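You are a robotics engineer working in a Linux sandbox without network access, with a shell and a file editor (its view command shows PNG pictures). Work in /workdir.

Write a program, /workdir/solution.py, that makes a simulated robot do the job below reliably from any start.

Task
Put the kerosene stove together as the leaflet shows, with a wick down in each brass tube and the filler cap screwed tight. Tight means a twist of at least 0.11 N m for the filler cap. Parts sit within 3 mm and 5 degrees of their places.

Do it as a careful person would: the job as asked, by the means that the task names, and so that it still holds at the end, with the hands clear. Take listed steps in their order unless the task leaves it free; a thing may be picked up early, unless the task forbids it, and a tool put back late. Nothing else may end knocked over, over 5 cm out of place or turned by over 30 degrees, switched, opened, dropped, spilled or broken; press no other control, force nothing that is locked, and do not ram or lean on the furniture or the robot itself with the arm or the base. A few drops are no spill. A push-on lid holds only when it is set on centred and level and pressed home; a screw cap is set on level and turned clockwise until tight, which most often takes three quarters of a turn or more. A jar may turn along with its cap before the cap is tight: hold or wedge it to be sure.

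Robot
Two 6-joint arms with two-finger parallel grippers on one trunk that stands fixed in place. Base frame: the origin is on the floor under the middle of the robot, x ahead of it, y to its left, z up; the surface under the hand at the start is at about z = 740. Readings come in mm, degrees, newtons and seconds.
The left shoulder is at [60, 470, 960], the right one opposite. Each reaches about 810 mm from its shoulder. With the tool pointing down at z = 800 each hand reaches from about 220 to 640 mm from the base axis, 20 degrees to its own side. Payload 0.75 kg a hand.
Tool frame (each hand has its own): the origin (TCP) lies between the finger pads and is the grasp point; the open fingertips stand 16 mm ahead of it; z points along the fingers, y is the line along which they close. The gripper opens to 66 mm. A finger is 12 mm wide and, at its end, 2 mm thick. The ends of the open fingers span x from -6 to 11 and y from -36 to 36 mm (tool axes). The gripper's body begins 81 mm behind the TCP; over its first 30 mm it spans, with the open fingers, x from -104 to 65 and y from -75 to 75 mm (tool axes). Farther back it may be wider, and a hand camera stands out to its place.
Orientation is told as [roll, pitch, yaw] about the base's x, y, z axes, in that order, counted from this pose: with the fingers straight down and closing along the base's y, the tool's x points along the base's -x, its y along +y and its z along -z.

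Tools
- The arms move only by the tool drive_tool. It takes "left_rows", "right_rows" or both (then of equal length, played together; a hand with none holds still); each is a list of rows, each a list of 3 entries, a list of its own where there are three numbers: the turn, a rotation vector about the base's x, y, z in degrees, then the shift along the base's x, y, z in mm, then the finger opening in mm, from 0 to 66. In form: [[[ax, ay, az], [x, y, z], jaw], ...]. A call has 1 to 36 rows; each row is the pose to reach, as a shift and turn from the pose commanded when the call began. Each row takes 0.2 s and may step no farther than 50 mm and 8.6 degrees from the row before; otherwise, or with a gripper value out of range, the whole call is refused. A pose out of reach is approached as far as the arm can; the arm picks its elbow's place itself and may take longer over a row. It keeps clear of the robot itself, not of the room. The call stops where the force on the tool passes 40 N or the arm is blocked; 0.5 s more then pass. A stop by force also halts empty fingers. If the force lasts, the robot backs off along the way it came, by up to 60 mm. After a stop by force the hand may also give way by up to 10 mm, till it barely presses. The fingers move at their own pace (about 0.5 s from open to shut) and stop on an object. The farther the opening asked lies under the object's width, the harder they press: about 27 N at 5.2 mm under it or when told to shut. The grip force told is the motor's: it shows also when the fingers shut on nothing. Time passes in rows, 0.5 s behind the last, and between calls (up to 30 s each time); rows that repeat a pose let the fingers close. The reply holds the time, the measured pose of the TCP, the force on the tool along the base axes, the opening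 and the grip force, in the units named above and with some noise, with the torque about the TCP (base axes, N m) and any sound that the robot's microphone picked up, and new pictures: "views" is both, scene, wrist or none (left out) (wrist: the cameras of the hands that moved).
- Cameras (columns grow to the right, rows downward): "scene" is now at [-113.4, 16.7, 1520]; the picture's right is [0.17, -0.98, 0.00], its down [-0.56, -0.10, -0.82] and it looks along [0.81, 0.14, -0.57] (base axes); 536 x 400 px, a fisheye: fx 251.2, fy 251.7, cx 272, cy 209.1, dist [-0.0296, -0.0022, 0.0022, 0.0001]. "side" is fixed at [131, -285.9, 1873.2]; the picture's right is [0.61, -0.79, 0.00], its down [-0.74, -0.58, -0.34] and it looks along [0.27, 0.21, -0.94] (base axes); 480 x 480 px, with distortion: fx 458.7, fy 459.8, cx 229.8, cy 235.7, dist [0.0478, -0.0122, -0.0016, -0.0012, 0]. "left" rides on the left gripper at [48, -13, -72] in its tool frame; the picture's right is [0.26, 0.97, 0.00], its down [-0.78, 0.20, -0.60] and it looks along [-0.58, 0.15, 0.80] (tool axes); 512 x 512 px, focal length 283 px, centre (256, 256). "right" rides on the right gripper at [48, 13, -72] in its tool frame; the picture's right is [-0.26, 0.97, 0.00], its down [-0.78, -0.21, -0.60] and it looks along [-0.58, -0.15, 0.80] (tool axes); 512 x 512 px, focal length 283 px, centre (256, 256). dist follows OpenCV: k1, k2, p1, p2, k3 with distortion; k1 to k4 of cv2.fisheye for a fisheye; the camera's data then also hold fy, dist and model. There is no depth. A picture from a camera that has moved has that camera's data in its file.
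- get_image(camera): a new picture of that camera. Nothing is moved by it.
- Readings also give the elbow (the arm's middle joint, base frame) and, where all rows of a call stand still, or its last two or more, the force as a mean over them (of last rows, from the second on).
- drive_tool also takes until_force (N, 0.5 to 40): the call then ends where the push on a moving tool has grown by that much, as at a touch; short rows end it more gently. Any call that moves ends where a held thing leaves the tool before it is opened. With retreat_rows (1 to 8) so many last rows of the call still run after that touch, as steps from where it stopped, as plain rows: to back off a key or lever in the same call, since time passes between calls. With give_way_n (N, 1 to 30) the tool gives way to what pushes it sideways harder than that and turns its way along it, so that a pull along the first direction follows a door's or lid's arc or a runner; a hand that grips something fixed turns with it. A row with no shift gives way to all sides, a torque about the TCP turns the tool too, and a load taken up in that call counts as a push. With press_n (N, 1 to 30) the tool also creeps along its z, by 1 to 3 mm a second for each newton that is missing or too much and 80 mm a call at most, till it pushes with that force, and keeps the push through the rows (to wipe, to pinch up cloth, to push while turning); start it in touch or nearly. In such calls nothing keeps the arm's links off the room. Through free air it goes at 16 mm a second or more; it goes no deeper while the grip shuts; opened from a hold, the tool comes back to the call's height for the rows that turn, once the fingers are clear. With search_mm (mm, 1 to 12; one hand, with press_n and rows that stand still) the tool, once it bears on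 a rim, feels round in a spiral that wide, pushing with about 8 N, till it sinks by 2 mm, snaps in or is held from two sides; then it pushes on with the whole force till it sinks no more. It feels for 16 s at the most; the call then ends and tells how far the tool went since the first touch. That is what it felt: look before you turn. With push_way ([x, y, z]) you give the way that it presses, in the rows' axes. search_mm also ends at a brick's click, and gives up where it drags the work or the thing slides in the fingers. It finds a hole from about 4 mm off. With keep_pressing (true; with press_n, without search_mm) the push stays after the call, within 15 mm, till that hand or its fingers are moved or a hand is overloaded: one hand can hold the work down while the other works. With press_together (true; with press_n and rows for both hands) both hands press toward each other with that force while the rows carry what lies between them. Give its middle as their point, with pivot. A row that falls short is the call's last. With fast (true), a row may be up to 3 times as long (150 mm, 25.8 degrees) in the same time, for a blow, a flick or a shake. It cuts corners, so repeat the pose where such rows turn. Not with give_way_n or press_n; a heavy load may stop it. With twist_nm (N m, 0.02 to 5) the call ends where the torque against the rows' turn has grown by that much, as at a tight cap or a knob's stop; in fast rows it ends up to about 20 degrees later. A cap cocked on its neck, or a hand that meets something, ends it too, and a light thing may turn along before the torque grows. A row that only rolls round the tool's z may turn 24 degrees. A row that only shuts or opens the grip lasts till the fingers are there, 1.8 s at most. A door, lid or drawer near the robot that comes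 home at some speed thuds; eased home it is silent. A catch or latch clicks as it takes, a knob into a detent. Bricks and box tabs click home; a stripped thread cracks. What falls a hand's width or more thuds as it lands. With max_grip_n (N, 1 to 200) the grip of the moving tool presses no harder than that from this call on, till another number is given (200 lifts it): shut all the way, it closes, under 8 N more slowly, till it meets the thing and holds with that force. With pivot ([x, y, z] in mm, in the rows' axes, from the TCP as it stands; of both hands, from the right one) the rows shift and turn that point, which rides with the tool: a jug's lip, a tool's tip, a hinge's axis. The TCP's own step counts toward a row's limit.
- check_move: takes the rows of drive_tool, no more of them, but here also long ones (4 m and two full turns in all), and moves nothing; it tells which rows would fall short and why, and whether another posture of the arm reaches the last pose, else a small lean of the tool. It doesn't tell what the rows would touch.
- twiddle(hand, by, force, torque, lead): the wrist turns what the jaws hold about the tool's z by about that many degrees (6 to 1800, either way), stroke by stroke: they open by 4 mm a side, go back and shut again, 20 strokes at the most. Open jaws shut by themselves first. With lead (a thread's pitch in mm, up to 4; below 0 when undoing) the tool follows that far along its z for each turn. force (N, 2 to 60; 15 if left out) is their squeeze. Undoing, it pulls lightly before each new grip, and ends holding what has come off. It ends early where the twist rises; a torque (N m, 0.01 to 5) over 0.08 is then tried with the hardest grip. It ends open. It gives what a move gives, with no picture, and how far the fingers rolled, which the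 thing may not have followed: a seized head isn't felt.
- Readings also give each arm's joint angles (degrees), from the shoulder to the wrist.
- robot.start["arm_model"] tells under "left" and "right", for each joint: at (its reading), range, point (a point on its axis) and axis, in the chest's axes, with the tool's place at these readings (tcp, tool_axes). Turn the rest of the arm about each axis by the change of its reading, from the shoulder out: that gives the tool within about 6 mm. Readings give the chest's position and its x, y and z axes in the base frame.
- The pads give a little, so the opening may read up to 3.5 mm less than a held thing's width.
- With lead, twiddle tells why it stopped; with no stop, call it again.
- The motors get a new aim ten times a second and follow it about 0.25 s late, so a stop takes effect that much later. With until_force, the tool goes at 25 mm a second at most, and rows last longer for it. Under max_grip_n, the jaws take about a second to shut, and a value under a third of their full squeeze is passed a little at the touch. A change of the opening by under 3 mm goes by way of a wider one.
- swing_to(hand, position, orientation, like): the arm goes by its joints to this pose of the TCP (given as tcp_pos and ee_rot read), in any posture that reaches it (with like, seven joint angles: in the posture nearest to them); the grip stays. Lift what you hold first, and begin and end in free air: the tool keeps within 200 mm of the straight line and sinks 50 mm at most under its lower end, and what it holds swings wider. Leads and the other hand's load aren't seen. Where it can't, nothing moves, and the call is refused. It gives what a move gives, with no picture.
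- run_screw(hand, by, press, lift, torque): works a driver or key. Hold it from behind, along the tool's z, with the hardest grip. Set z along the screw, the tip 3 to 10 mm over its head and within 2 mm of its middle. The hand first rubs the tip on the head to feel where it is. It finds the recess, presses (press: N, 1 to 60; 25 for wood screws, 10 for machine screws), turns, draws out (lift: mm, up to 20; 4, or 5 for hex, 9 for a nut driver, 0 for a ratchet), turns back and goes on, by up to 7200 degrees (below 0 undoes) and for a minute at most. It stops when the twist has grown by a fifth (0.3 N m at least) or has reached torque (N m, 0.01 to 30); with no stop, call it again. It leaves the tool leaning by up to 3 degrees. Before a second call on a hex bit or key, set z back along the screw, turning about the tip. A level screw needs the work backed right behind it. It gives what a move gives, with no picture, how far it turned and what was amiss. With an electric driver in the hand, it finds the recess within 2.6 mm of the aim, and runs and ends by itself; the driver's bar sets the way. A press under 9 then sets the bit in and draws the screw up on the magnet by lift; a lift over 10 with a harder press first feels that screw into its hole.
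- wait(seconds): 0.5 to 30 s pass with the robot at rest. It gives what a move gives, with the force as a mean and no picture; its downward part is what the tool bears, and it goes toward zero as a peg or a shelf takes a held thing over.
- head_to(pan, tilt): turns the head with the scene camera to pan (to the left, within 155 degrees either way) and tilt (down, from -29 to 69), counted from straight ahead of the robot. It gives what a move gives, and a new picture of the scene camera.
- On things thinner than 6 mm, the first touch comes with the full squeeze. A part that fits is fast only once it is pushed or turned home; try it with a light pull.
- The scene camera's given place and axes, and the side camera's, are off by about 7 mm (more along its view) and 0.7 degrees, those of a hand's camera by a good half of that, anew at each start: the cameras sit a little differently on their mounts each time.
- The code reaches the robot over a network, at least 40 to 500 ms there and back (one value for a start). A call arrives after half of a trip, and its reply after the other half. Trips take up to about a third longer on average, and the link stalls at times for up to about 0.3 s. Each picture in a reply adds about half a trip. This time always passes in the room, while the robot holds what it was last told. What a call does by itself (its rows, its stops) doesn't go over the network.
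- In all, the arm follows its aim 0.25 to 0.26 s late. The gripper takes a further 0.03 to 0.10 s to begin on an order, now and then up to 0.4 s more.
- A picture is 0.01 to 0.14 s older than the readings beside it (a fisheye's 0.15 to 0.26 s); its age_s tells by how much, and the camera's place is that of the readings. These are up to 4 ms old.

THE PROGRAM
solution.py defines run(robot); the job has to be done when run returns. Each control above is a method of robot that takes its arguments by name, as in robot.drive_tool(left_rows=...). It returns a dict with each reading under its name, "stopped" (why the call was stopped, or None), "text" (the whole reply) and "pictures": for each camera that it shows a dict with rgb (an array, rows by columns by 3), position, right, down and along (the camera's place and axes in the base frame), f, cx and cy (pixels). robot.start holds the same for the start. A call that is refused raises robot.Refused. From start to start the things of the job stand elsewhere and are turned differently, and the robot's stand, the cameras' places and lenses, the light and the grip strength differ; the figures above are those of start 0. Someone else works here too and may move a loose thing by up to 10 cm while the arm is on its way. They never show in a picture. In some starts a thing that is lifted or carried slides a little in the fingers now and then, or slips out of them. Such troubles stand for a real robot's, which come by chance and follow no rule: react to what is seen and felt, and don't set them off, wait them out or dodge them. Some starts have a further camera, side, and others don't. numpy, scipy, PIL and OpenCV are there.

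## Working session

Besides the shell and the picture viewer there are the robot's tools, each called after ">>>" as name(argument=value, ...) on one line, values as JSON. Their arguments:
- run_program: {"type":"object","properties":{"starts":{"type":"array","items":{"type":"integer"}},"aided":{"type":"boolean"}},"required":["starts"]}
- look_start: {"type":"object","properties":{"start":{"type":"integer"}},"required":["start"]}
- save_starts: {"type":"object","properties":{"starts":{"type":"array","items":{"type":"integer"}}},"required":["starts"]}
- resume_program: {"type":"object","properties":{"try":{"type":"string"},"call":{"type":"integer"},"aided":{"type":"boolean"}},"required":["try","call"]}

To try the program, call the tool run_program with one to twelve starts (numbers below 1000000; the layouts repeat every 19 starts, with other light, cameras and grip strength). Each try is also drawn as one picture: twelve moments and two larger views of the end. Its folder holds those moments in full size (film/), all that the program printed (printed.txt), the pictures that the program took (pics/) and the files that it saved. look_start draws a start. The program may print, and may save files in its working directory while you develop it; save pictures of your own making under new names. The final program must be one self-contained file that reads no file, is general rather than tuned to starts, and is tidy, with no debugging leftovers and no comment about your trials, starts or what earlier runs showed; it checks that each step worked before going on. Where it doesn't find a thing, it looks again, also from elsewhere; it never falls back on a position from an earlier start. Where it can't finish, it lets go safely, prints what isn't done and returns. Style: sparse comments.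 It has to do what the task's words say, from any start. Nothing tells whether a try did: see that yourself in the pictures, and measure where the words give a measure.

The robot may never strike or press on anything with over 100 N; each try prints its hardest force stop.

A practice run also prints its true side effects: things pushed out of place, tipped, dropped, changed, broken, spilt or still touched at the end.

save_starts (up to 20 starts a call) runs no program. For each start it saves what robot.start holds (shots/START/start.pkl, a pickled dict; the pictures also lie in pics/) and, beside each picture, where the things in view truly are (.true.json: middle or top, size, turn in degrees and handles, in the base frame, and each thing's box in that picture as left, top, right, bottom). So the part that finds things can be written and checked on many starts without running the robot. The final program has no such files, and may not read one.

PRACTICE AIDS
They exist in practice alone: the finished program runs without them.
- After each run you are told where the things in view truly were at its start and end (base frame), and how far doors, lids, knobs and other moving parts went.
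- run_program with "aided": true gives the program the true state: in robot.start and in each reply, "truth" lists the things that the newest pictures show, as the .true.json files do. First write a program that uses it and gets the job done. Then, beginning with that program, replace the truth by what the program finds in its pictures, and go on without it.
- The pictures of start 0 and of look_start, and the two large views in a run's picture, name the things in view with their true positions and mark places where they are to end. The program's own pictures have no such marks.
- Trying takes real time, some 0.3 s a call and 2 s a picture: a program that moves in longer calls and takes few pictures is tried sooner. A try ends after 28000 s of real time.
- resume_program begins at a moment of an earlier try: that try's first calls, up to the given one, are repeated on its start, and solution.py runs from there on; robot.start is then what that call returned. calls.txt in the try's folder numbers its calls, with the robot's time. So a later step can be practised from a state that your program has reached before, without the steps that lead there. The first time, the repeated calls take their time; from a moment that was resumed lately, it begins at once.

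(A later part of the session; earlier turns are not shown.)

```bash
cd /workdir && cat src/g_world.py src/h_motion.py
```

```text
# ---------------------------------------------------------------- things and how they are seen

class Thing:
    """A rigid thing whose pose is kept relative to its carrier: the table, a hand, the block or the tank."""

    def __init__(self, name, shape, belief, period=0):
        self.name, self.shape, self.belief, self.period = name, shape, belief, period
        self.state = belief.claim([0] * 6)
        self.carrier, self.offset, self.known = None, np.eye(4), False

    @property
    def parts(self):
        return [self.state] + (self.carrier.parts if self.carrier else [])

    @property
    def place(self):
        return self.pose()[:3, 3]

    def local(self, x=None):
        return self.offset @ to_pose((self.belief.x if x is None else x)[self.state])

    def pose(self, x=None):
        if self.carrier is None:
            return self.local(x)
        return (self.carrier.tool(x=x) if isinstance(self.carrier, Arm) else self.carrier.pose(x)) @ self.local(x)

    def put(self, carrier, offset, sigmas):
        self.carrier, self.offset, self.known = carrier, offset, True
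        self.belief.fade(self.state, 0, sigmas)

    def stand(self, frame, doubt, turned=5):
        self.put(None, shift(frame[0, 3], frame[1, 3], TABLE) @ spin(bearing(frame[:3, 0])),
                 (0.02, 0.02, turned if self.period else 0.02, doubt, doubt, 0.1))

    def doubt(self, spread):
        self.offset = self.local()
        self.belief.x[self.state] = 0
        self.belief.cov[self.state, self.state] += spread

    def nudge(self, distance):
        """Allows for the thing having been pushed along the table by about that much."""
        self.doubt(play(0, 0, distance / 2 * (self.period > 0), distance, distance, 0))

    def sliding(self, angle, distance):
        """The play of a held thing that swivels and slides between the pads."""
        moves = shift(*PAD) @ pose(turn(1, angle)) @ shift(*-PAD), shift(x=distance), shift(z=distance)
        moves = np.array([to_vector(inv(self.local()) @ move @ self.local()) for move in moves])
        return moves.T @ moves


class View:
    """A picture together with the uncertain pose of the camera that took it."""

    def __init__(self, data, arm=None, error=None):
        self.picture, self.arm, self.error = Picture(data), arm, error
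        if arm:
            arm.read_pose(self.picture.camera @ inv(camera_mount(arm.side)))
            cover_fingers(self.picture, inv(arm.camera()), arm.opening)

    def camera(self, x):
        return self.arm.tool(x=x) @ self.arm.camera(x) if self.arm else self.picture.camera @ to_pose(x[self.error])

    def model(self, thing):
        """The thing's pose in the camera's frame as a function of the state, and the states that matter."""
        if self.arm and thing.carrier is self.arm:
            return lambda x: inv(self.arm.camera(x)) @ thing.local(x), [self.arm.mount, thing.state]
        own = self.arm.parts if self.arm else [self.error]
        return lambda x: inv(self.camera(x)) @ thing.pose(x), own + thing.parts


class World:
    def __init__(self, robot):
        self.robot, self.belief = robot, Filter()
        self.arms = [Arm(robot, name, self.belief) for name in ("right", "left")]
        self.head_error = self.belief.claim([0.5, 0.5, 0.5, 4, 4, 7])
        self.tank = Thing("tank", tank_shape(), self.belief, 120)
        self.block = Thing("wick block", block_shape(), self.belief, 180)
        self.cap = Thing("filler cap", cap_shape(), self.belief)
        self.narrow = Thing("narrow sleeve", narrow_shape(), self.belief)
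        self.wide = Thing("wide sleeve", wide_shape(), self.belief)
        self.shield = Thing("heat shield", shield_shape(), self.belief)
        self.support = Thing("pan support", support_shape(), self.belief, 120)
        self.wicks = [Thing("wick", wick_shape(), self.belief) for _ in HOLES]
        for wick, hole in zip(self.wicks, HOLES):
            wick.put(self.block, shift(hole[0], hole[1], 6), (0.3, 0.3, 0, 0.2, 0.2, 0.1))
        self.things = [self.tank, self.shield, self.block, self.support, self.wide, self.narrow, self.cap] + self.wicks

    def present(self):
        return [thing for thing in self.things if thing.known and getattr(thing.carrier, "known", True)]

    def guess(self, view, thing):
        """Where a thing, with all that it carries, is expected in a picture."""
        back, shape, screens = view.camera(self.belief.x), thing.shape, []
        for other in self.present():
            if other is not thing and other.carrier is not thing:
                screens.append((inv(other.pose()) @ back, other.shape.solids))
        for other in self.things:
            if other.known and other.carrier is thing:
                shape = shape.carrying(other.local(), other.shape)
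        frame, spread = self.belief.expect(*view.model(thing))
        signed = thing.carrier is None or thing.carrier is self.tank and thing in self.wicks
        return Fit(view.picture, shape, frame, spread, signed, screens)

    def match(self, view, thing, least=0.4):
        """Looks for a thing near where it is expected and learns from it; None if it is out of sight."""
        guess = self.guess(view, thing)
        if len(guess.visible()) < 12:
            return None
        fit = best_fit(guess)
        if fit.score < least or fit.surprise() > 30:
            return False
        self.belief.update(*view.model(thing), fit)
        return True

    def has_shifted(self, view, thing, spread):
        """Whether a picture is explained clearly better if the thing is given that much more play."""
        guess = self.guess(view, thing)
        score = best_fit(guess).score if len(guess.visible()) >= 12 else 1
        guess.spread = guess.spread + spread
        return score < 0.7 and best_fit(guess).score > score + 0.15

    def view(self, arm):
        return View(self.robot.get_image(camera=arm.name)["pictures"][arm.name], arm)

    def calibrate_mount(self, views):
        """Finds how the camera sits on the hand from the open fingers, which stay sharp in a mean picture."""
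        arm, picture = views[0].arm, copy.copy(views[0].picture)
        picture.log, picture.slopes = np.mean([view.picture.log for view in views], 0), {}
        picture.free = np.pad(np.ones(np.subtract(picture.free.shape, 8), np.uint8), 4)
        model = (lambda x: inv(arm.camera(x)), [arm.mount])
        fit = best_fit(Fit(picture, finger_shape(arm.opening), *self.belief.expect(*model), True), reach=3.6)
        if fit.score > 0.45:
            self.belief.update(*model, fit)
        return fit.score > 0.45


# ---------------------------------------------------------------- moving among the things

CLUTTER = 130  # no way across the table goes lower than this, as not all that stands there is known


class Trouble(Exception):
    """A step did not work."""


def load_balls(frame, shape):
    points = [(x, y, 0) + polar(r, angle, z) for x, y, r, low, high, _ in shape.body
              for z in (low, high) for angle in range(0, 360, 20 if r > 20 else 90)]
    return np.pad(apply(frame, points), ((0, 0), (0, 1)))


def raised(frame, height):
    return shift(z=max(height - frame[2, 3], 0)) @ frame


def clearance(frame, balls, solids):
    return gap(np.c_[apply(frame, balls[:, :3]), balls[:, 3]], solids)


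def room_for(thing, frame, solids):
    """How far a thing standing at this pose would be from the solids."""
    balls = np.array([(x, y, 20, r) for x, y, r, _, _, _ in thing.shape.body])
    return clearance(frame, balls, solids) if len(solids) else math.inf


class Motion(World):
    def __init__(self, robot):
        super().__init__(robot)
        self.bounds, self.edge = {}, 0.0

    def bodies(self, *ignored):
        return [body for thing in self.present() if thing not in ignored and thing.carrier not in (*self.arms, *ignored)
                for body in move_solids(thing.pose(), thing.shape.body)]

    def obstacles(self, *ignored, floor=-6):
        return np.array([solid(MIDDLE, 3000, 0, TABLE + floor), *self.bounds.values(), *self.bodies(*ignored)])

    def route(self, arm, goal):
        """The lowest way to a pose that is clear: up, across by the joints, and down."""
        balls, start, solids = hand_balls(arm.side, arm.opening), arm.tool(), self.obstacles()
        if arm.held:
            balls = np.vstack([balls, load_balls(arm.held.local(), arm.held.shape)])
        high = solids if norm((goal - start)[:2, 3]) < 80 else self.obstacles(floor=CLUTTER)

        def room(path, among=solids):
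            return min(clearance(arm.tool(q), balls, among) for q in path)

        ends, options = min(room([arm.q, arm.joints(goal)]), 8), []
        for height in np.arange(max(start[2, 3], goal[2, 3]), 1200, 20):
            up, down = arm.straight(raised(start, height)), arm.straight(goal, raised(goal, height))
            over = arm.joints(raised(goal, height))
            across = list(np.linspace(up[-1], over, int(np.abs(over - up[-1]).max() / 3) + 2))
            options.append((min(room(across, high) - 20, room(up + down) - ends + 2), up + [over] + down))
            if options[-1][0] >= 0:
                break
        spare, path = max(options, key=lambda option: option[0])
        if spare < -12:
            raise Trouble("no clear way for the %s arm" % arm.name)
        return path

    @staticmethod
    def move(arm, path, *how):
        stopped = arm.follow(path, *how)
        if stopped:
            raise Trouble("the %s arm was stopped: %s" % (arm.name, stopped))

    def travel(self, arm, goal):
        for other in self.arms:
            if other is not arm:
                self.park(other)
        self.move(arm, self.route(arm, goal))

    def park(self, arm):
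        if arm.tool()[1, 3] * arm.side > -490 or arm.tool()[2, 3] < 1050:
            self.move(arm, self.route(arm, pointing((330, -arm.side * 520, 1080), 0, 10)))

    def vantage(self, arm, target, distance, swing=0.0):
        """A pose in reach from which the hand's camera sees a place from that far, or as near as can be."""
        solids, balls = self.obstacles(floor=CLUTTER), hand_balls(arm.side, 66)
        for farther, tilt in itertools.product(range(0, 600, 25), (0, 12, 24, 36)):
            tool = pointing((0, 0, 0), bearing(target - arm.shoulder) + swing, tilt)
            sight = tool @ camera_mount(arm.side)
            tool[:3, 3] = target - apply(sight, unit(np.array([0, -0.25, 1])) * (distance + farther))
            if arm.strain(tool) < 0.8 and clearance(tool, balls, solids) > 35:
                return tool
        raise Trouble("the %s arm cannot look there" % arm.name)
```

```bash
cd /workdir && cat src/i_search.py src/j_plan.py
```

```text
# ---------------------------------------------------------------- finding things

WORK_AREA = (220, 740), (-565, 605)


class Search(Motion):
    def sweep(self, view, thing):
        """Poses on the table at which a picture may show a thing, the likeliest first."""
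        camera, peaks, fits = view.camera(self.belief.x), [], []
        back, tile = inv(camera), (camera[2, 3] - TABLE) / 6
        thing.carrier = None
        guess = self.guess(view, thing)
        guess.spread = np.diag([0, 0, 0, tile / 2, tile / 2, 0]) ** 2
        for x, y in itertools.product(*(np.arange(low + tile / 2, high, tile) for low, high in WORK_AREA)):
            if view.picture.open_at(view.picture.project(apply(back, [(x, y, TABLE)])))[0]:
                for angle in range(0, thing.period or 1, 20):
                    guess.frame = back @ shift(x, y, TABLE) @ spin(angle)
                    peaks += guess.scan(2.5 if thing.period else 1.5, 1.15, 1, points=80)
        spread, others = np.diag([0.1, 0.1, 8 if thing.period else 0, 8, 8, 1]) ** 2, self.bodies(thing)
        for _, peak in sorted(peaks, key=lambda peak: -peak[0]):
            if len(fits) < 16 and room_for(thing, camera @ peak, others) > -12:
                fits.append(Fit(view.picture, guess.shape, peak, spread, True, guess.screens).refine((3, 2, 2)))
        fits.sort(key=lambda fit: -fit.support / max(fit.count, 0.45 * len(guess.shape.rows)))
        frames = [camera @ fit.frame for fit in fits if fit.score > 0.2]
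        return [frame for i, frame in enumerate(frames) if all(norm((frame - f)[:2, 3]) > 30 for f in frames[:i])]

    def recognize(self, view, thing, frame):
        """Tries a thing in all its turns near a pose; keeps it there if the picture shows it."""
        fits = []
        for angle in range(0, thing.period or 1, 20):
            thing.stand(frame @ spin(angle), 14, 8)
            guess = self.guess(view, thing)
            if len(guess.visible()) > 0.3 * len(thing.shape.rows):
                fits.append((best_fit(guess), angle))
        thing.known = False
        if not fits:
            return False
        best, angle = max(fits, key=lambda pair: pair[0].score)
        sides = []
        for side in range(0, 360, thing.period or 360):
            fit = copy.copy(best)
            fit.prior, fit.frame = best.prior @ spin(side), best.frame @ spin(side)
            sides.append((fit.refine((2, 2)).support, side))
        thing.stand(frame @ spin(angle + max(sides)[1]), 14, 8)
        thing.known = bool(self.match(view, thing, 0.45))
        return thing.known

    def lookout(self, place, distance, swing=0.0):
        """A picture of a place, by the nearer of the empty hands."""
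        arm = min(self.arms, key=lambda arm: norm(place - arm.shoulder) + 1000 * (arm.held is not None))
        arm.jaw = arm.jaw if arm.held else 66
        self.travel(arm, self.vantage(arm, place, distance, swing))
        return self.view(arm)

    def overview(self):
        for arm in self.arms:
            self.park(arm)
        return View(self.robot.head_to(pan=0, tilt=48)["pictures"]["scene"], error=self.head_error)

    def find(self, thing, overview=None):
        """Takes a close look at each place that the head's camera, and then a hand's, suggests."""
        thing.known = False
        spots = [np.array([x, y, TABLE]) for y in (0, -250, 250, -480, 480) for x in (380, 580)]
        for spot in [None] + spots:
            view = (overview or self.overview()) if spot is None else self.lookout(spot, 420)
            for frame in self.sweep(view, thing)[:3]:
                thing.stand(frame, 14)
                target = thing.place + (0, 0, thing.shape.height / 2)
                if self.recognize(self.lookout(target, 220 + thing.shape.height / 2), thing, frame):
                    return self.fence()
        raise Trouble("the %s is nowhere to be seen" % thing.name)

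    def fence(self):
        """Keeps the hands off the leaflet behind the tank and off whatever stands beyond the stove's parts."""
        if self.tank.known:
            self.bounds.setdefault("leaflet", solid(self.tank.place + (500, 0, 0), 300, 0, TABLE + 270))
        if all(thing.known for thing in self.things[:7]):
            self.edge = max(self.edge, *(thing.place[1] + 85 for thing in self.things[:7]))
            self.bounds["beyond"] = solid((400, self.edge + 3000), 3000, 0, TABLE + CLUTTER)

    def look(self, arm, *needed):
        """Checks the things that the hand is to work on, and those that stand near it."""
        view, tool = self.view(arm), arm.tool()[:3, 3]
        for thing in self.present():
            if thing not in needed and thing.carrier is None and norm((thing.place - tool)[:2]) < 250:
                if len(self.guess(view, thing).visible()) > 0.45 * len(thing.shape.rows):
                    self.track(view, thing, 0.25)
        for thing in needed:
            self.track(view, thing, 0.3)
        return view

    def track(self, view, thing, least):
        thing.nudge(0.1)
        if self.match(view, thing, least) is False:
            thing.nudge(5)
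            if not self.match(view, thing, least + 0.1):
                thing.known = False
                raise Trouble("the %s is not where it was" % thing.name)

    def calibrate(self, arm):
        """Learns the errors of an arm and its camera from several views of the table."""
        views, arm.jaw = [], 66
        for distance, swing in ((330, 0), (280, 35), (280, -35), (240, 0)):
            self.travel(arm, self.vantage(arm, self.tank.place + (0, 0, 90), distance, swing))
            views.append(self.view(arm))
            if len(views) == 3:
                self.calibrate_mount(views)
            for thing in self.present():
                if thing.carrier is None and thing is not self.tank:
                    if len(self.guess(views[-1], thing).visible()) > 40:
                        self.match(views[-1], thing, 0.5)
            if not self.match(views[-1], self.tank):
                self.find(self.tank)

    def survey(self):
        for arm in self.arms:
            self.move(arm, [arm.joints(pointing((*arm.tool()[:2, 3], 1060), 0, 10))])
        overview = self.overview()
        for thing in self.things[:7]:
            if not thing.known:
                self.find(thing, overview)
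        for arm in self.arms:
            self.calibrate(arm)
        return True


# ---------------------------------------------------------------- which hand, and how

EASY, POSSIBLE = 0.9, 1.15

# grips: tool poses in the part's frame. jaws: the openings to go round it, while holding it, to let it go.
# seats: where on the tank it is let go. entry, rise: heights over the seat at which it leaves its guide, and all else.
Handling = collections.namedtuple("Handling", "grips jaws seats entry rise")
Choice = collections.namedtuple("Choice", "cost arm grip angle")
NO_CHOICE = Choice(math.inf, None, None, 0)


def cheapest(choices):
    return min([NO_CHOICE, *choices], key=lambda choice: choice.cost)


def grasp(point, tilt):
    return pointing(point, 0, tilt) @ shift(*-PAD)


def wall_grips(radius, height):
    return [grasp((0, side * radius, height), tilt) @ shift(x=-tilt / 20)
            for tilt in (0, 15, 25, 35) for side in (1, -1)]


def fin_grips():
    return [spin(fin - 90 * side) @ grasp((0, side * 60, 9.2 + tilt / 12), tilt) @ shift(x=-tilt / 12)
            for tilt in (0, 12, 25) for side in (1, -1) for fin in (30, 90)]


def towed(frame, post, step):
    """Where the tank slides to when one post is drawn a short way."""
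    lever = frame[:3, :3] @ post
    swing = np.cross(lever, step) / (107 ** 2 + lever @ lever)
    return shift(*step - np.cross(swing, lever)) @ frame @ spin(math.degrees(swing[2]))


class Planner(Search):
    def __init__(self, robot):
        super().__init__(robot)
        burner = [shift(z=92)]
        wick = Handling([grasp((0, 0, 48), tilt) for tilt in (0, 15, 25, 35, 45)], (24, 8.3, 20),
                        [shift(*tube[:2], 92) for tube in TUBES], 12, 38)
        self.handling = {
            self.cap: Handling([grasp((0, 0, 11), tilt) for tilt in (0, 10, 20, 30)], (44, 28.5, 40),
                               [shift(*NECK[:2], 65)], 7, 45),
            self.narrow: Handling([grasp((0, 0, 69), tilt) for tilt in (0, 15, 25, 35)], (66, 54.6, 64),
                                  burner, 11, 48),
            self.wide: Handling(wall_grips(47, 69), (18, 2.4, 10), burner, 11, 85),
            self.shield: Handling(wall_grips(61.8, 85), (18, 2.4, 10), burner, 11, 88),
            self.support: Handling(fin_grips(), (52, 35.6, 46), [shift(z=190)], 12, 35),
            **{thing: wick for thing in self.wicks}}

    @staticmethod
    def effort(arm, tool, balls, rise, solids, limit=EASY):
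        """How hard it is for a hand to come straight down to a pose; infinite where it should not try."""
        if norm(apply(tool, (0, 0, -HAND)) - arm.shoulder) > REACH + 25:
            return math.inf
        strain = max(arm.strain(tool), arm.strain(shift(z=rise) @ tool))
        if strain > limit:
            return math.inf
        squeeze = max(0, 12 - min(clearance(shift(z=h) @ tool, balls, solids) for h in (0, rise / 3, rise))) / 10
        twist = abs(wrap(bearing(-tool[:3, 0]) - bearing(tool[:3, 3] - arm.shoulder)))
        tilt = 180 - lean(tool)
        return strain ** 2 + squeeze ** 2 + twist / 1000 + tilt / 120 if squeeze < limit else math.inf

    def best_turn(self, arm, thing, frame, grip, opening, rise, solids, limit=EASY):
        balls = hand_balls(arm.side, opening)
        return cheapest(Choice(self.effort(arm, frame @ spin(angle) @ grip, balls, rise, solids, limit),
                               arm, grip, angle) for angle in range(0, 360, thing.period or 10))

    def ways_to_take(self, thing, frame):
        """The best turn for each hand and grip, for a thing standing at this pose."""
        way, solids = self.handling[thing], self.obstacles(thing)
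        return [self.best_turn(arm, thing, frame, grip, way.jaws[0], 45, solids)
                for arm in self.arms for grip in way.grips]

    def ways_to_seat(self, thing, seat):
        way, solids = self.handling[thing], self.obstacles(thing)
        return [self.best_turn(arm, thing, self.tank.pose() @ seat, grip, way.jaws[2], way.rise, solids)
                for arm in self.arms for grip in way.grips]

    @staticmethod
    def both(takes, puts):
        """The best of the ways to take a thing that also serve to put it down."""
        return cheapest(take._replace(cost=take.cost + put.cost) for take, put in zip(takes, puts))

    def pair(self, things, seats):
        """The next thing and its seat, with the ways to take and to seat it; the hardest seat goes first."""
        takes = [self.ways_to_take(thing, thing.pose()) for thing in things]
        puts = [self.ways_to_seat(things[0], seat) for seat in seats]
        costs = np.array([[min(self.both(take, put).cost, 9 + min(cheapest(take).cost, 9) + min(cheapest(put).cost, 9))
                           for put in puts] for take in takes])
        i, k = min(zip(*linear_sum_assignment(costs)),
                   key=lambda at: costs[at] if costs[at] >= 9 else -cheapest(puts[at[1]]).cost)
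        return things[i], seats[k], takes[i], puts[k]

    def stopover(self, thing, arrival, puts):
        """A free spot on the table where a thing can change hands or grip, and the way to bring it there."""
        others = [*self.bounds.values(), *self.bodies(thing)]
        spots = [shift(x, y, TABLE) for x in range(300, 520, 25) for y in range(-250, 260, 25)]
        rooms = [room_for(thing, spot, others) for spot in spots]
        ranks = [max(norm(spot[:3, 3] - arm.shoulder) for arm in self.arms) - 3 * min(room, 60)
                 for spot, room in zip(spots, rooms)]
        best, tried = (NO_CHOICE, None), []
        for i in np.argsort(ranks):
            if rooms[i] > 12 and len(tried) < 8 and all(norm(spots[i] - spot) > 45 for spot in tried):
                tried.append(spots[i])
                there = self.ways_to_take(thing, spots[i])
                first = arrival(spots[i], there)
                onward = (self.both(there, puts) if puts else cheapest(there)).cost
                first = first._replace(cost=first.cost + onward + 5 / min(rooms[i], 50))
                best = min(best, (first, spots[i]), key=lambda option: option[0].cost)
        if not best[0].arm:
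            raise Trouble("the %s is out of reach" % thing.name)
        return best

    def strokes(self):
        """How to turn the cap: a choice whose angle begins a stroke, and the stroke's length."""
        best, solids = (NO_CHOICE, 0), self.obstacles(self.cap)
        frame = self.tank.pose() @ shift(*NECK[:2], 61)
        for arm, grip in itertools.product(self.arms, self.handling[self.cap].grips):
            balls = hand_balls(arm.side, 40)
            costs = [self.effort(arm, frame @ spin(angle) @ grip, balls, 20, solids) for angle in range(0, 360, 10)]
            for first, steps in itertools.product(range(36), range(2, 7)):
                cost = max(costs[first - k] for k in range(steps + 1)) + 7 / steps + (steps < 4)
                if cost < best[0].cost:
                    best = Choice(cost, arm, grip, 10 * first), 10 * steps
        return best

    def haul(self, seat, arms):
        """How to draw the tank by a post so that a seat comes nearer to one of these arms: a choice, post and shift."""
        tank, others, options = self.tank.pose(), [*self.bounds.values(), *self.bodies(self.tank)], []
        least = min(room_for(self.tank, tank, others) - 1, 15)

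        def remoteness(frame):
            return min(norm((frame @ seat)[:2, 3] - arm.shoulder[:2]) for arm in arms)

        for k, heading in itertools.product(range(3), range(0, 360, 15)):
            frame = tank
            for length in range(10, 130, 10):
                frame = towed(frame, POSTS[k], polar(10, heading))
                if room_for(self.tank, frame, others) < least or frame[0, 3] < 360:
                    break
                options.append((max(remoteness(frame), remoteness(tank) - 70) + 0.15 * length, k, heading, length))
        solids = self.obstacles()
        for value, k, heading, length in sorted(options):
            if value > remoteness(tank) - 5:
                break
            post, move, choices = tank @ shift(*POSTS[k]), polar(length, heading), []
            beside = solids[np.hypot(*(solids[:, :2] - post[:2, 3]).T) > 1]
            for arm, tilt, angle in itertools.product(self.arms, (0, 15), range(0, 360, 15)):
                grip, balls = grasp((0, 0, 178), tilt), hand_balls(arm.side, 40)
                tool = post @ spin(angle) @ grip
                cost = self.effort(arm, tool, balls, 40, beside) + self.effort(arm, shift(*move) @ tool, balls, 40, others)
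                choices.append(Choice(cost, arm, shift(*POSTS[k]) @ spin(angle) @ grip, 0))
            if cheapest(choices).arm:
                return cheapest(choices), POSTS[k], move
        return None
```

```bash
cd /workdir && cat src/k_steps.py src/l_job.py
```

```text
# ---------------------------------------------------------------- the steps

OVER_TANK = TABLE + 235
CAP_LOOSE, CAP_HOME, CAP_PITCH = 65.0, 59.0, 2.0
WICK_HOME = 72.0


class Steps(Planner):
    def __init__(self, robot):
        super().__init__(robot)
        self.seated, self.turned = {}, 0.0

    def reach_down(self, arm, goal, opening, *guides):
        """Brings the open fingers down to goal(), correcting by what the camera shows on the way."""
        arm.jaw = opening
        self.travel(arm, raised(shift(z=60) @ goal(), OVER_TANK))
        self.look(arm, *guides)
        self.travel(arm, shift(z=28) @ goal())
        self.look(arm, *guides)
        arm.settle(shift(z=20) @ goal(), 0.8)
        self.move(arm, arm.straight(goal()), 10)
        self.look(arm, *guides)
        arm.settle(goal(), 0.8, 3)

    def holds(self, arm, thing):
        return arm.opening > 0.8 and abs(arm.opening - self.handling[thing].jaws[1]) < 4

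    def check_hold(self, arm, view, first=False):
        if not self.holds(arm, arm.held):
            raise Trouble("the %s has slipped" % arm.held.name)
        thing = arm.held
        slid = self.has_shifted(view, thing, thing.sliding(6, 4))
        if slid:
            thing.doubt(thing.sliding(6, 4))
        if (slid or first) and self.match(view, thing, 0.3) is False:
            raise Trouble("the %s does not sit in the fingers as it should" % thing.name)

    def take(self, thing, choice):
        arm, grip = choice.arm, spin(choice.angle) @ choice.grip
        self.reach_down(arm, lambda: thing.pose() @ grip, self.handling[thing].jaws[0], thing.carrier or thing)
        arm.set_jaw(0)
        if not self.holds(arm, thing):
            raise Trouble("the fingers missed the %s" % thing.name)
        if thing.carrier:
            thing.carrier.nudge(1)
        gripped = inv(arm.tool()) @ thing.pose()
        centred = shift(y=-apply(gripped @ grip, PAD)[1]) @ gripped
        thing.put(arm, centred, (0.8, 0.8, 0.8 * (thing.period > 0), 0.6, 0.6, 1))
        arm.held = thing
        self.move(arm, arm.straight(shift(z=45) @ arm.tool()), 15)
        self.check_hold(arm, self.view(arm), True)

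    def lower(self, arm, target, entry, rise, *guides):
        """Sets the held thing down at target(), looking at it and at its goal on the way."""
        thing = arm.held

        def goal(height):
            return shift(z=height) @ target() @ inv(thing.local())

        self.travel(arm, goal(max(rise + 25, (OVER_TANK - 15 - target()[2, 3]) * len(guides))))
        self.check_hold(arm, self.look(arm, *guides))
        for height in (rise, entry + 8):
            self.move(arm, arm.straight(goal(height)), 20)
            arm.settle(goal(height), 1.0, 3)
            self.check_hold(arm, self.look(arm, *guides))
        arm.settle(goal(entry + 7), 0.5)
        for height in (entry - 3, -2):
            self.move(arm, arm.straight(goal(height)), 5, True)
        for guide in guides:
            guide.nudge(0.5)
        self.check_hold(arm, self.look(arm, *guides))
        miss = inv(target()) @ thing.pose()
        if miss[2, 3] > 4.5 or norm(miss[:2, 3]) > 3.5 or lean(miss) > 5:
            raise Trouble("the %s does not go down into its place" % thing.name)

    def let_go(self, arm, opening):
        arm.set_jaw(opening)
        arm.held = None
        self.move(arm, arm.straight(shift(z=40) @ arm.tool()), 15)

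    def set_aside(self, arm, spot):
        thing = arm.held
        self.lower(arm, lambda: spot, 0, 20)
        thing.stand(thing.pose(), 2, 2)
        self.let_go(arm, self.handling[thing].jaws[2])

    def set_in(self, arm, seat, angle):
        thing, way = arm.held, self.handling[arm.held]
        self.lower(arm, lambda: self.tank.pose() @ seat @ spin(angle), way.entry, way.rise, self.tank)
        rest = shift(*seat[:2, 3], WICK_HOME) if thing in self.wicks else seat
        thing.put(self.tank, rest, (0.5, 0.5, 0.5 * (thing.period > 0), 0.5, 0.5, 1))
        self.let_go(arm, way.jaws[2])
        arm.jaw = 66
        if thing in self.wicks or thing is self.cap:
            self.travel(arm, arm.tool() @ shift(z=-40))
        else:
            self.travel(arm, self.vantage(arm, thing.place + (0, 0, thing.shape.height / 2), 200))
        self.check_seat(self.look(arm, self.tank), thing, rest)
        self.seated[thing] = seat

    def check_seat(self, view, thing, rest):
        askew = play(5, 5, 3 * (thing.period > 0), 3, 3, 5)
        if self.has_shifted(view, thing, askew):
            thing.doubt(askew)
        if not self.match(view, thing, 0.35):
            thing.known = False
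            raise Trouble("the %s is not on the tank" % thing.name)
        miss = inv(rest) @ thing.local()
        if norm(miss[:3, 3]) > 3 or lean(miss) > 4:
            raise Trouble("the %s does not sit right" % thing.name)

    def tow(self, seat, arms):
        """Draws the tank nearer by one of its posts, if there is room for that."""
        plan = self.haul(seat, arms)
        if plan:
            (_, arm, grip, _), post, move = plan
            self.reach_down(arm, lambda: self.tank.pose() @ grip, 40, self.tank)
            arm.set_jaw(0)
            if abs(arm.opening - 14.5) > 4:
                raise Trouble("the fingers missed the post")
            frame, start = self.tank.pose(), arm.tool()
            self.tank.known = False
            self.move(arm, arm.straight(shift(*move) @ start), 5, True)
            for _ in range(10):
                frame = towed(frame, post, (arm.tool() - start)[:3, 3] * (0.1, 0.1, 0))
            self.let_go(arm, 40)
            self.tank.stand(frame, 8)
            if not self.recognize(self.lookout(frame[:3, 3] + (0, 0, 90), 300), self.tank, frame):
                raise Trouble("the tank is not where it was drawn to")
        return bool(plan)

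    def screw(self, choice, length):
        """Turns the cap stroke by stroke until it has stopped the hand several times over."""
        arm, stops = choice.arm, 0

        def tool(angle, press=0.0):
            return self.cap_frame() @ shift(z=-press) @ spin(choice.angle - angle) @ choice.grip

        self.reach_down(arm, lambda: tool(0), 40, self.tank)
        for stroke in itertools.count(1):
            arm.set_jaw(0)
            if not self.holds(arm, self.cap):
                raise Trouble("the fingers missed the filler cap")
            before = arm.tool()
            stopped = arm.follow([arm.joints(tool(angle, 1.5)) for angle in range(5, length + 1, 5)], 40, True,
                                 twist_nm=0.22 if stops == 1 else 0.15)
            angle = max(wrap(bearing(before[:3, 1]) - bearing(arm.tool()[:3, 1])), 0)
            stops = stops + 1 if stopped or stops == 1 else 0
            self.turned += angle
            self.tank.nudge(0.7)
            self.cap.offset = inv(self.tank.pose()) @ self.cap_frame()
            arm.set_jaw(40)
            if stops == 3 or self.turned > 2500:
                break
            self.move(arm, [arm.joints(tool(back)) for back in np.linspace(angle, 0, 5)[1:]], 40)
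            if stroke % 3 == 0 or stopped:
                self.look(arm, self.tank)
            arm.settle(tool(0), 0.8, 2)
        self.let_go(arm, 40)
        self.check_seat(self.look(arm, self.tank), self.cap, shift(*NECK[:2], CAP_HOME))
        if stops < 3:
            raise Trouble("the filler cap does not get tight")

    def cap_frame(self):
        return self.tank.pose() @ shift(*NECK[:2], max(CAP_HOME, CAP_LOOSE - CAP_PITCH * self.turned / 360))


# ---------------------------------------------------------------- the job

class Job(Steps):
    def __init__(self, robot):
        super().__init__(robot)
        self.tight = False

    def advance(self, things):
        """One move toward having these things on the tank; true when they all are."""
        waiting = [thing for thing in things if thing not in self.seated]
        if not waiting:
            return True
        taken = [self.seated[thing] for thing in things if thing in self.seated]
        seats = [seat for seat in self.handling[waiting[0]].seats if not any(seat is other for other in taken)]
        holder = next((arm for arm in self.arms if arm.held), None)
        if holder:
            self.unload(holder, seats)
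            return False
        thing, seat, takes, puts = self.pair(waiting, seats)
        direct, taker = self.both(takes, puts), cheapest(takes).arm
        if direct.arm:
            self.take(thing, direct)
            self.unload(direct.arm, [seat])
        elif not taker:
            raise Trouble("the %s is out of reach" % thing.name)
        elif not cheapest(puts).arm:
            if not self.tow(seat, [taker]) and not self.tow(seat, self.arms):
                raise Trouble("the place of the %s is out of reach" % thing.name)
        elif len(waiting) < 3 or not self.tow(seat, [taker]):
            choice, spot = self.stopover(thing, lambda _, there: self.both(takes, there), puts)
            self.take(thing, choice)
            self.unload(choice.arm, [], spot)
        return False

    def unload(self, arm, seats, spot=None):
        """Puts the held thing into the best of the seats, or else on the table."""
        thing, way, solids = arm.held, self.handling[arm.held], self.obstacles()

        def turn_at(frame, rise):
            return self.best_turn(arm, thing, frame, inv(thing.local()), way.jaws[2], rise, solids, POSSIBLE)

        choice, seat = min(((turn_at(self.tank.pose() @ seat, way.rise), seat) for seat in seats),
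                           key=lambda option: option[0].cost, default=(NO_CHOICE, None))
        if choice.arm:
            return self.set_in(arm, seat, choice.angle)
        if spot is None or not turn_at(spot, 45).arm:
            _, spot = self.stopover(thing, lambda spot, _: turn_at(spot, 45), None)
        self.set_aside(arm, spot @ spin(turn_at(spot, 45).angle))

    def tighten(self):
        if self.advance([self.cap]) and not self.tight:
            choice, length = self.strokes()
            if length >= 40 or not self.tow(shift(*NECK), self.arms):
                if not choice.arm:
                    raise Trouble("the filler cap is out of reach")
                self.screw(choice, length)
                self.tight = True
        return self.tight

    def recover(self):
        """Lifts the hands straight up and finds again what has moved."""
        for arm in self.arms:
            if arm.held and not self.holds(arm, arm.held):
                arm.held.known, arm.held = False, None
            if not arm.held and arm.jaw == 0:
                arm.set_jaw(min(arm.opening + 12, 66))
            if arm.tool()[2, 3] < OVER_TANK + 60:
                arm.follow(arm.straight(raised(arm.tool(), OVER_TANK + 80)), 15)
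        for thing in self.things:
            if not thing.known:
                self.find(thing)

    def persist(self, step):
        """Repeats a step until it reports that it is done, and recovers from troubles on the way."""
        troubles, shaken = 0, False
        for _ in range(40):
            try:
                if shaken:
                    self.recover()
                shaken = False
                if step():
                    return
            except (Trouble, self.robot.Refused) as trouble:
                print("Trouble:", trouble)
                troubles, shaken = troubles + 1, True
                if troubles > 7:
                    break
        raise Trouble("no way to go on")

    def work(self):
        steps = [("find the parts", self.survey), ("screw the filler cap tight", self.tighten)]
        steps += [("put in the " + name, functools.partial(self.advance, things)) for name, things in (
            ("wicks", self.wicks), ("narrow sleeve", [self.narrow]), ("wide sleeve", [self.wide]),
            ("heat shield", [self.shield]), ("pan support", [self.support]))]
        try:
            while steps:
                self.persist(steps[0][1])
                steps.pop(0)
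        except Trouble:
            pass
        for arm in self.arms:
            self.park(arm)
        print("Not done: " + "; ".join(name for name, _ in steps) if steps else "The stove is put together.")


def run(robot):
    Job(robot).work()
```

```bash
cd /workdir && cat dev/trace.py dev/lib.py dev/simplan.py dev/lg.sh dev/vv.py dev/mk.py; cat tmp/t10.py; nproc; free -g
```

```text
import time, traceback
np.set_printoptions(precision=1,suppress=True,linewidth=170)
NAMES={'stove tank':'tank','wick block':'block','filler cap':'cap','narrow pierced sleeve':'narrow','wide pierced sleeve':'wide','heat shield':'shield','pan support':'support'}
class Spy:
    def __init__(s,r): s.r=r; s.start=r.start; s.Refused=r.Refused; s.n=0; s.truth=r.start.get('truth'); s.last=r.start; s.seen={}
    def __getattr__(s,k):
        def f(**a):
            s.n+=1; o=getattr(s.r,k)(**a); s.last=o
            if o.get('truth') and o.get('pictures'):
                s.truth=o['truth']
                for t in s.truth:
                    if t['name']=='stove wick':
                        if t['tilt']>20 and norm(np.subtract(t['centre'],s.seen.get('w',0)))>3: s.seen['w']=t['centre']; LOG('  TRUTH wick',t['centre'],t['yaw'],t['tilt'])
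                    elif t['name'] in NAMES:
                        c=np.array(t['centre']); old=s.seen.get(t['name'],(c,t['yaw'])); s.seen[t['name']]=(c,t['yaw'])
                        held=any(a.held is getattr(JOB[0],NAMES[t['name']]) for a in JOB[0].arms)
                        if norm(c-old[0])>12 and not held: LOG('  TRUTH moved',t['name'],old[0],c,old[1],t['yaw'],t['tilt'])
            if k!='get_image':
                if o.get('stopped'): LOG('  stopped:',o['stopped'][:150])
                for l in o['text'].split('\n'):
                    if any(w in l.lower() for w in('sound','reach','short','click','thud','crack','heard')): LOG('  text:',l[:200])
            return o
        return f
_log=open('log.txt','w'); SPY=[None]; JOB=[None]
def LOG(*a): print('[%d]'%SPY[0].n,*a,file=_log,flush=True)
def TRUTH(th):
    c=[t for t in SPY[0].truth or [] if t['name']=='stove wick' and th.name=='wick' or getattr(JOB[0],NAMES.get(t['name'],'x'),0) is th]
    if not c: return ''
    t=min(c,key=lambda t:norm(np.subtract(t['centre'],th.place)[:2])); return 'true %s y%s t%s z%s'%(t['centre'],t['yaw'],t['tilt'],t['foot_top_z'])
_bf=best_fit; LAST=[None]
def best_fit(g,reach=2.7): LAST[0]=_bf(g,reach); return LAST[0]
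_match=World.match
def match(self,v,thing,*a,**k):
    r=_match(self,v,thing,*a,**k)
    if r is None: LOG('  see',thing.name,'out of sight'); return r
    f=LAST[0]; LOG('  see %s %s %.2f/%.0f n%d'%(thing.name,'ok' if r else 'NO',f.score,f.surprise(),f.count),to_vector(inv(f.prior)@f.frame))
    if getattr(v,'im',None) is None: v.n=SPY[0].n; v.im=(255*(np.clip(np.exp(v.picture.log)-10,0,255)[:,:,::-1]/255)**.75).astype(np.uint8); v.im=cv2.resize(v.im,None,fx=1.5,fy=1.5,interpolation=cv2.INTER_CUBIC)
    rows=f.visible()
    if len(rows):
        for u in f.picture.trace(f.frame,rows)[0]: cv2.circle(v.im,tuple(int(x) for x in((u+.5)*1.5-.5)*16),12,(0,255,0) if r else(0,0,255),-1,cv2.LINE_AA,4)
    cv2.putText(v.im,str(v.n),(5,20),0,.7,(0,255,255),2); cv2.imwrite('v%04d.jpg'%v.n,v.im,[1,80])
    return r
World.match=match
def ST(a): return 'op %.1f grip %.0f F%s T%s'%(a.opening,a.grip,a.force,(100*a.torque).round())
def _d(x):
    if isinstance(x,(Thing,Arm)): return x.name
    if isinstance(x,Choice): return '<%.2f %s t%.0f a%d>'%(x.cost,x.arm.name,180-lean(x.grip),x.angle) if x.arm else '<none>'
    if isinstance(x,np.ndarray): return str(x[:3,3] if x.shape==(4,4) else x) if x.size<17 else '..'
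    if isinstance(x,(list,tuple)): return '['+' '.join(_d(y) for y in x)+']' if len(x)<4 else '[..]'
    return '%.1f'%x if isinstance(x,float) else str(x) if isinstance(x,(int,bool,str,type(None))) else '.'
def _wrap(cls,name,after=None,before=True):
    g=getattr(cls,name)
    def f(self,*a,**k):
        if before: LOG(name.upper(),*[_d(x) for x in a])
        try: r=g(self,*a,**k)
        except Trouble as e:
            if not hasattr(e,'told'): e.told=1; LOG('TROUBLE in',name,e)
            raise
        if after: LOG('  =',name,after(self,r,*a))
        return r
    setattr(cls,name,f)
for _n in('take','set_in','set_aside','tow','screw','recover','find','calibrate','survey'): _wrap(Job,_n)
_wrap(Job,'recognize',lambda W,r,v,th,f:'%s %s y%.0f %s'%(r,th.place,bearing(th.pose()[:3,0]),TRUTH(th)),False)
_wrap(Job,'calibrate_mount',lambda W,r,v:'%s %s'%(r,W.belief.x[v[0].arm.mount]),False)
_wrap(Job,'check_hold',lambda W,r,a,v,*_:'%s pad %s tilt %.1f %s %s'%(ST(a),apply(inv(a.held.local()),PAD),180-lean(inv(a.held.local())),a.held.place,TRUTH(a.held)),False)
_wrap(Job,'check_seat',lambda W,r,v,th,rest:'%s %s'%(to_vector(inv(rest)@th.local()),TRUTH(th)),False)
_sj=Arm.set_jaw
def set_jaw(a,o,**k): _sj(a,o,**k); LOG('  jaw',o,ST(a))
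Arm.set_jaw=set_jaw
def run(robot):
    robot=SPY[0]=Spy(robot); W=JOB[0]=Job(robot); t=time.process_time()
    try: W.work()
    except Exception: LOG(traceback.format_exc()); print(traceback.format_exc()[-600:])
    LOG('END cpu %.0f turned %.0f'%(time.process_time()-t,W.turned),robot.last.get('clock'))
import pickle
_snaps=open('snaps.pkl','wb'); _view=World.view
def view(W,arm):
    v=_view(W,arm); o=W.arms+W.things
    pickle.dump(dict(n=SPY[0].n,arm=arm.name,x=W.belief.x.copy(),cov=W.belief.cov.astype(np.float64),truth=SPY[0].truth,arms=[(a.q,a.opening,o.index(a.held) if a.held else None) for a in W.arms],
        things=[(o.index(t.carrier) if t.carrier else None,t.offset,t.known) for t in W.things]),_snaps); _snaps.flush(); return v
World.view=view
def has_shifted(W,v,th,spread):
    g=W.guess(v,th)
    if len(g.visible())<12: LOG('  shift?',th.name,'unseen'); return False
    a=best_fit(g); g.spread=g.spread+spread
    if a.score>=.7: LOG('  shift? %s %.2f n%d'%(th.name,a.score,a.count)); return False
    b=best_fit(g); r=b.score>a.score+.15; LOG('  shift? %s %.2f %.2f n%d'%(th.name,a.score,b.score,a.count),'SHIFTED' if r else '',to_vector(inv(b.prior)@b.frame)); return r
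World.has_shifted=has_shifted
import sys,os,glob,json,pickle,time
os.environ.setdefault('OMP_NUM_THREADS','1'); os.environ.setdefault('OPENBLAS_NUM_THREADS','1')
for _f in sorted(glob.glob('/workdir/src/[a-z]_*.py')): exec(compile(open(_f).read(),_f,'exec'))
np.set_printoptions(precision=2,suppress=True,linewidth=170)
def loadraw(path):
    d=json.load(open(path[:-4]+'.json')); d['rgb']=cv2.imread(path)[:,:,::-1].copy(); return d
def canvas(pic,s=2,g=.75):
    im=np.clip(np.exp(pic.log)-10,0,255)[:,:,::-1]
    return cv2.resize((255*(im/255)**g).astype(np.uint8),None,fx=s,fy=s,interpolation=cv2.INTER_CUBIC)
def drawfit(im,f,s=2,col=(0,0,255),r=14):
    rows=f.visible()
    if not len(rows): return im
    u,n=f.picture.trace(f.frame,rows)
    for a,b,k in zip(u,n,rows[:,10]):
        p=tuple(int(x) for x in ((a+.5)*s-.5)*16); cv2.circle(im,p,r,col,-1,cv2.LINE_AA,4)
    return im
def grid(ims,cols,out='/workdir/tmp/m.png'):
    H=max(i.shape[0] for i in ims);W=max(i.shape[1] for i in ims)
    ims=[cv2.copyMakeBorder(i,0,H-i.shape[0],0,W-i.shape[1],0) for i in ims]
    while len(ims)%cols: ims.append(np.zeros_like(ims[0]))
    cv2.imwrite(out,np.vstack([np.hstack(ims[r:r+cols]) for r in range(0,len(ims),cols)]))
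NAMES={'stove tank':'tank','wick block':'block','filler cap':'cap','narrow pierced sleeve':'narrow','wide pierced sleeve':'wide','heat shield':'shield','pan support':'support'}
def truepose(t):
    k=NAMES[t['name']]; c=np.array(t['centre'],float); T=shift(c[0],c[1],740)
    if k=='tank': return T@spin(t['yaw']-90)
    if k=='support': return T@spin(t['yaw']-90)@shift(12.5*SUPS,0,0)
    return T@spin(t['yaw'])
SUPS=1
class FakeRobot:
    def __init__(s,n): s.start=pickle.load(open(f'/workdir/shots/{n%38}/start.pkl','rb'))
import re
def picfiles(run):
    run='/workdir/runs/'+run
    pics=sorted(f for f in glob.glob(run+'/pics/*.png') if not f.split('/')[-1].startswith('000'))
    num=[int(l.split()[0]) for l in open(run+'/calls.txt') if 'get_image' in l or 'head_to' in l]
    return dict(zip(num,pics))
def snaps(run):
    out={}
    with open('/workdir/runs/'+run+'/snaps.pkl','rb') as f:
        while True:
            try: d=pickle.load(f); out[d['n']]=d
            except Exception: return out
def restore(run,d,W=None):
    W=W or Job(FakeRobot(int(run.split('start')[1])%19)); o=W.arms+W.things
    k=len(d['x']); W.belief.x[:k]=d['x']; W.belief.cov[:k,:k]=d['cov']
    for a,(q,op,h) in zip(W.arms,d['arms']): a.q,a.opening,a.held=q,op,None if h is None else o[h]
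    for t,(c,off,kn) in zip(W.things,d['things']): t.carrier,t.offset,t.known=None if c is None else o[c],off,kn
    return W,View(loadraw(picfiles(run)[d['n']]),W.arms[d['arm']=='left'])
exec(open('/workdir/dev/lib.py').read())
sys.path.insert(0,'/workdir/dev'); import lay
def setup(n,seed=None):
    W=Planner(FakeRobot(n)); tr={NAMES[k]:truepose(t) for k,t in lay.truth(n).items() if k in NAMES}
    for k,T in tr.items(): getattr(W,k).stand(T,1)
    W.fence()
    if seed is not None:
        rng=np.random.default_rng(seed); T=W.tank.pose()
        for _ in range(200):
            F=shift(*polar(rng.uniform(50,100),rng.uniform(0,360)))@T@spin(rng.uniform(-20,20))
            if room_for(W.tank,F,W.bodies(W.tank))>8 and F[0,3]<T[0,3]+70: W.tank.stand(F,1); break
    return W
def tow(W,seat):
    c,mv=W.haul(seat); F=W.tank.pose(); post=POSTS[int(np.argmin([norm(p[:2]-c.grip[:2,3]) for p in POSTS]))]
    for _ in range(10): F=towed(F,post,mv/10)
    W.tank.stand(F,1); return 'TOW%.0f '%norm(mv)
def D(c): return '%s%.0f'%(c.arm.name[0],180-lean(c.grip))
def sim(W):
    o=''
    try:
      for group in([W.cap],W.wicks,[W.narrow],[W.wide],[W.shield],[W.support]):
        things=list(group); seats=list(W.handling[things[0]].seats); o+='| %s '%things[0].name.split()[0 if group[0] in(W.narrow,W.wide) else -1][:3]
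        for _ in range(20):
            if not things: break
            th,seat,takes,puts=W.pair(things,seats); c=W.both(takes,puts)
            if c.cost<9:
                o+=D(c)+' '; th.put(W.tank,shift(z=-20*(th in W.wicks))@seat,[0]*6); things.remove(th); seats=[s for s in seats if s is not seat]
            elif math.isinf(cheapest(puts).cost): o+=tow(W,seat)
            else:
                c,spot=W.stopover(th,takes,puts); o+='S%s>'%D(c); th.stand(spot,1)
        if group[0] is W.cap:
            for _ in range(4):
                c,l=W.strokes()
                if c.cost<9: o+='(%s/%d) '%(D(c),l); break
                o+=tow(W,shift(*NECK))
    except Trouble as e: o+='FAIL %s'%e
    return o
if __name__=='__main__':
    for n in range(int(sys.argv[1]),19,2):
        for seed in ([None] if len(sys.argv)<3 else [n*100+int(k) for k in sys.argv[2:]]):
            t=time.time(); W=setup(n,seed); p=W.tank.place; print('%2d'%n,'(%.0f,%.0f)'%tuple(p[:2]),sim(W),round(time.time()-t),flush=True)
#!/bin/bash
# dev/lg.sh run from to
awk -v a=$2 -v b=$3 '{n=substr($1,2)+0; if(n>=a&&n<=b)print}' /workdir/runs/$1/log.txt | sed 's/  */ /g; s/\[ /[/g; s/-0\. /0 /g; s/ 0\. / 0 /g; s/-0\.\]/0]/g'
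# python3 dev/vv.py run cols n n n ...  (overlay pictures; 'r12' = raw picture of call 12)
import sys,cv2,numpy as np,glob
run=sys.argv[1]; cols=int(sys.argv[2]); ims=[]
for n in sys.argv[3:]:
    crop=None
    if ':' in n: n,c=n.split(':'); crop=[int(x) for x in c.split(',')]
    im=cv2.imread(f'/workdir/runs/{run}/v{int(n):04d}.jpg')
    if crop: x,y,w=crop; im=im[y:y+w,x:x+w]
    s=min(1500//cols,640); ims.append(cv2.resize(im,(s,s),interpolation=cv2.INTER_AREA if im.shape[0]>s else cv2.INTER_CUBIC))
while len(ims)%cols: ims.append(0*ims[0])
cv2.imwrite('/workdir/tmp/m.png',np.vstack([np.hstack(ims[r:r+cols]) for r in range(0,len(ims),cols)]))
# python3 dev/mk.py [extra files...]: solution.py = src/* + extras (dev wrappers)
import sys,glob
s=''.join(open(f).read() for f in sorted(glob.glob('/workdir/src/[a-z]_*.py')))
for f in sys.argv[1:]: s+='\n\n'+open(f).read()
open('/workdir/solution.py','w').write(s.rstrip()+'\n')
exec(open('/workdir/dev/lib.py').read())
ims=[]
for run,n,T,k in(('018_start17',600,(436,-123,53),5),('018_start17',616,(436,-123,53),5),('018_start14',507,(447,-39,-87),5),('018_start8',561,(477,-26,-88),5)):
    P=picfiles(run); n=min((m for m in P if 'scene' not in P[m]),key=lambda m:abs(m-n)); W=Job(FakeRobot(int(run[9:]))); a=W.arms['left' in P[n]]; v=View(loadraw(P[n]),a)
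    F=shift(T[0],T[1],740)@spin(T[2]-90); W.tank.stand(F,3)
    W.cap.put(W.tank,shift(*NECK[:2],59),[0]*6)
    for w,t in zip(W.wicks,TUBES): w.put(W.tank,shift(*t[:2],72),[0]*6)
    for t in(W.narrow,W.wide,W.shield): t.put(W.tank,shift(z=92),[0]*6)
    t0=time.time(); r=W.recognize(v,W.tank,F@spin(130)); t1=time.time(); W.tank.known=True; f=best_fit(W.guess(v,W.tank)); print(n,r,f.score,f.count,bearing(W.tank.pose()[:3,0])+90,t1-t0,time.time()-t1)
    ims.append(drawfit(canvas(v.picture,1.5),f,1.5,(0,255,0))[:560])
grid(ims,2)
2
               total        used        free      shared  buff/cache   available
Mem:               3           0           3           0           0           3
Swap:              0           0           0
```

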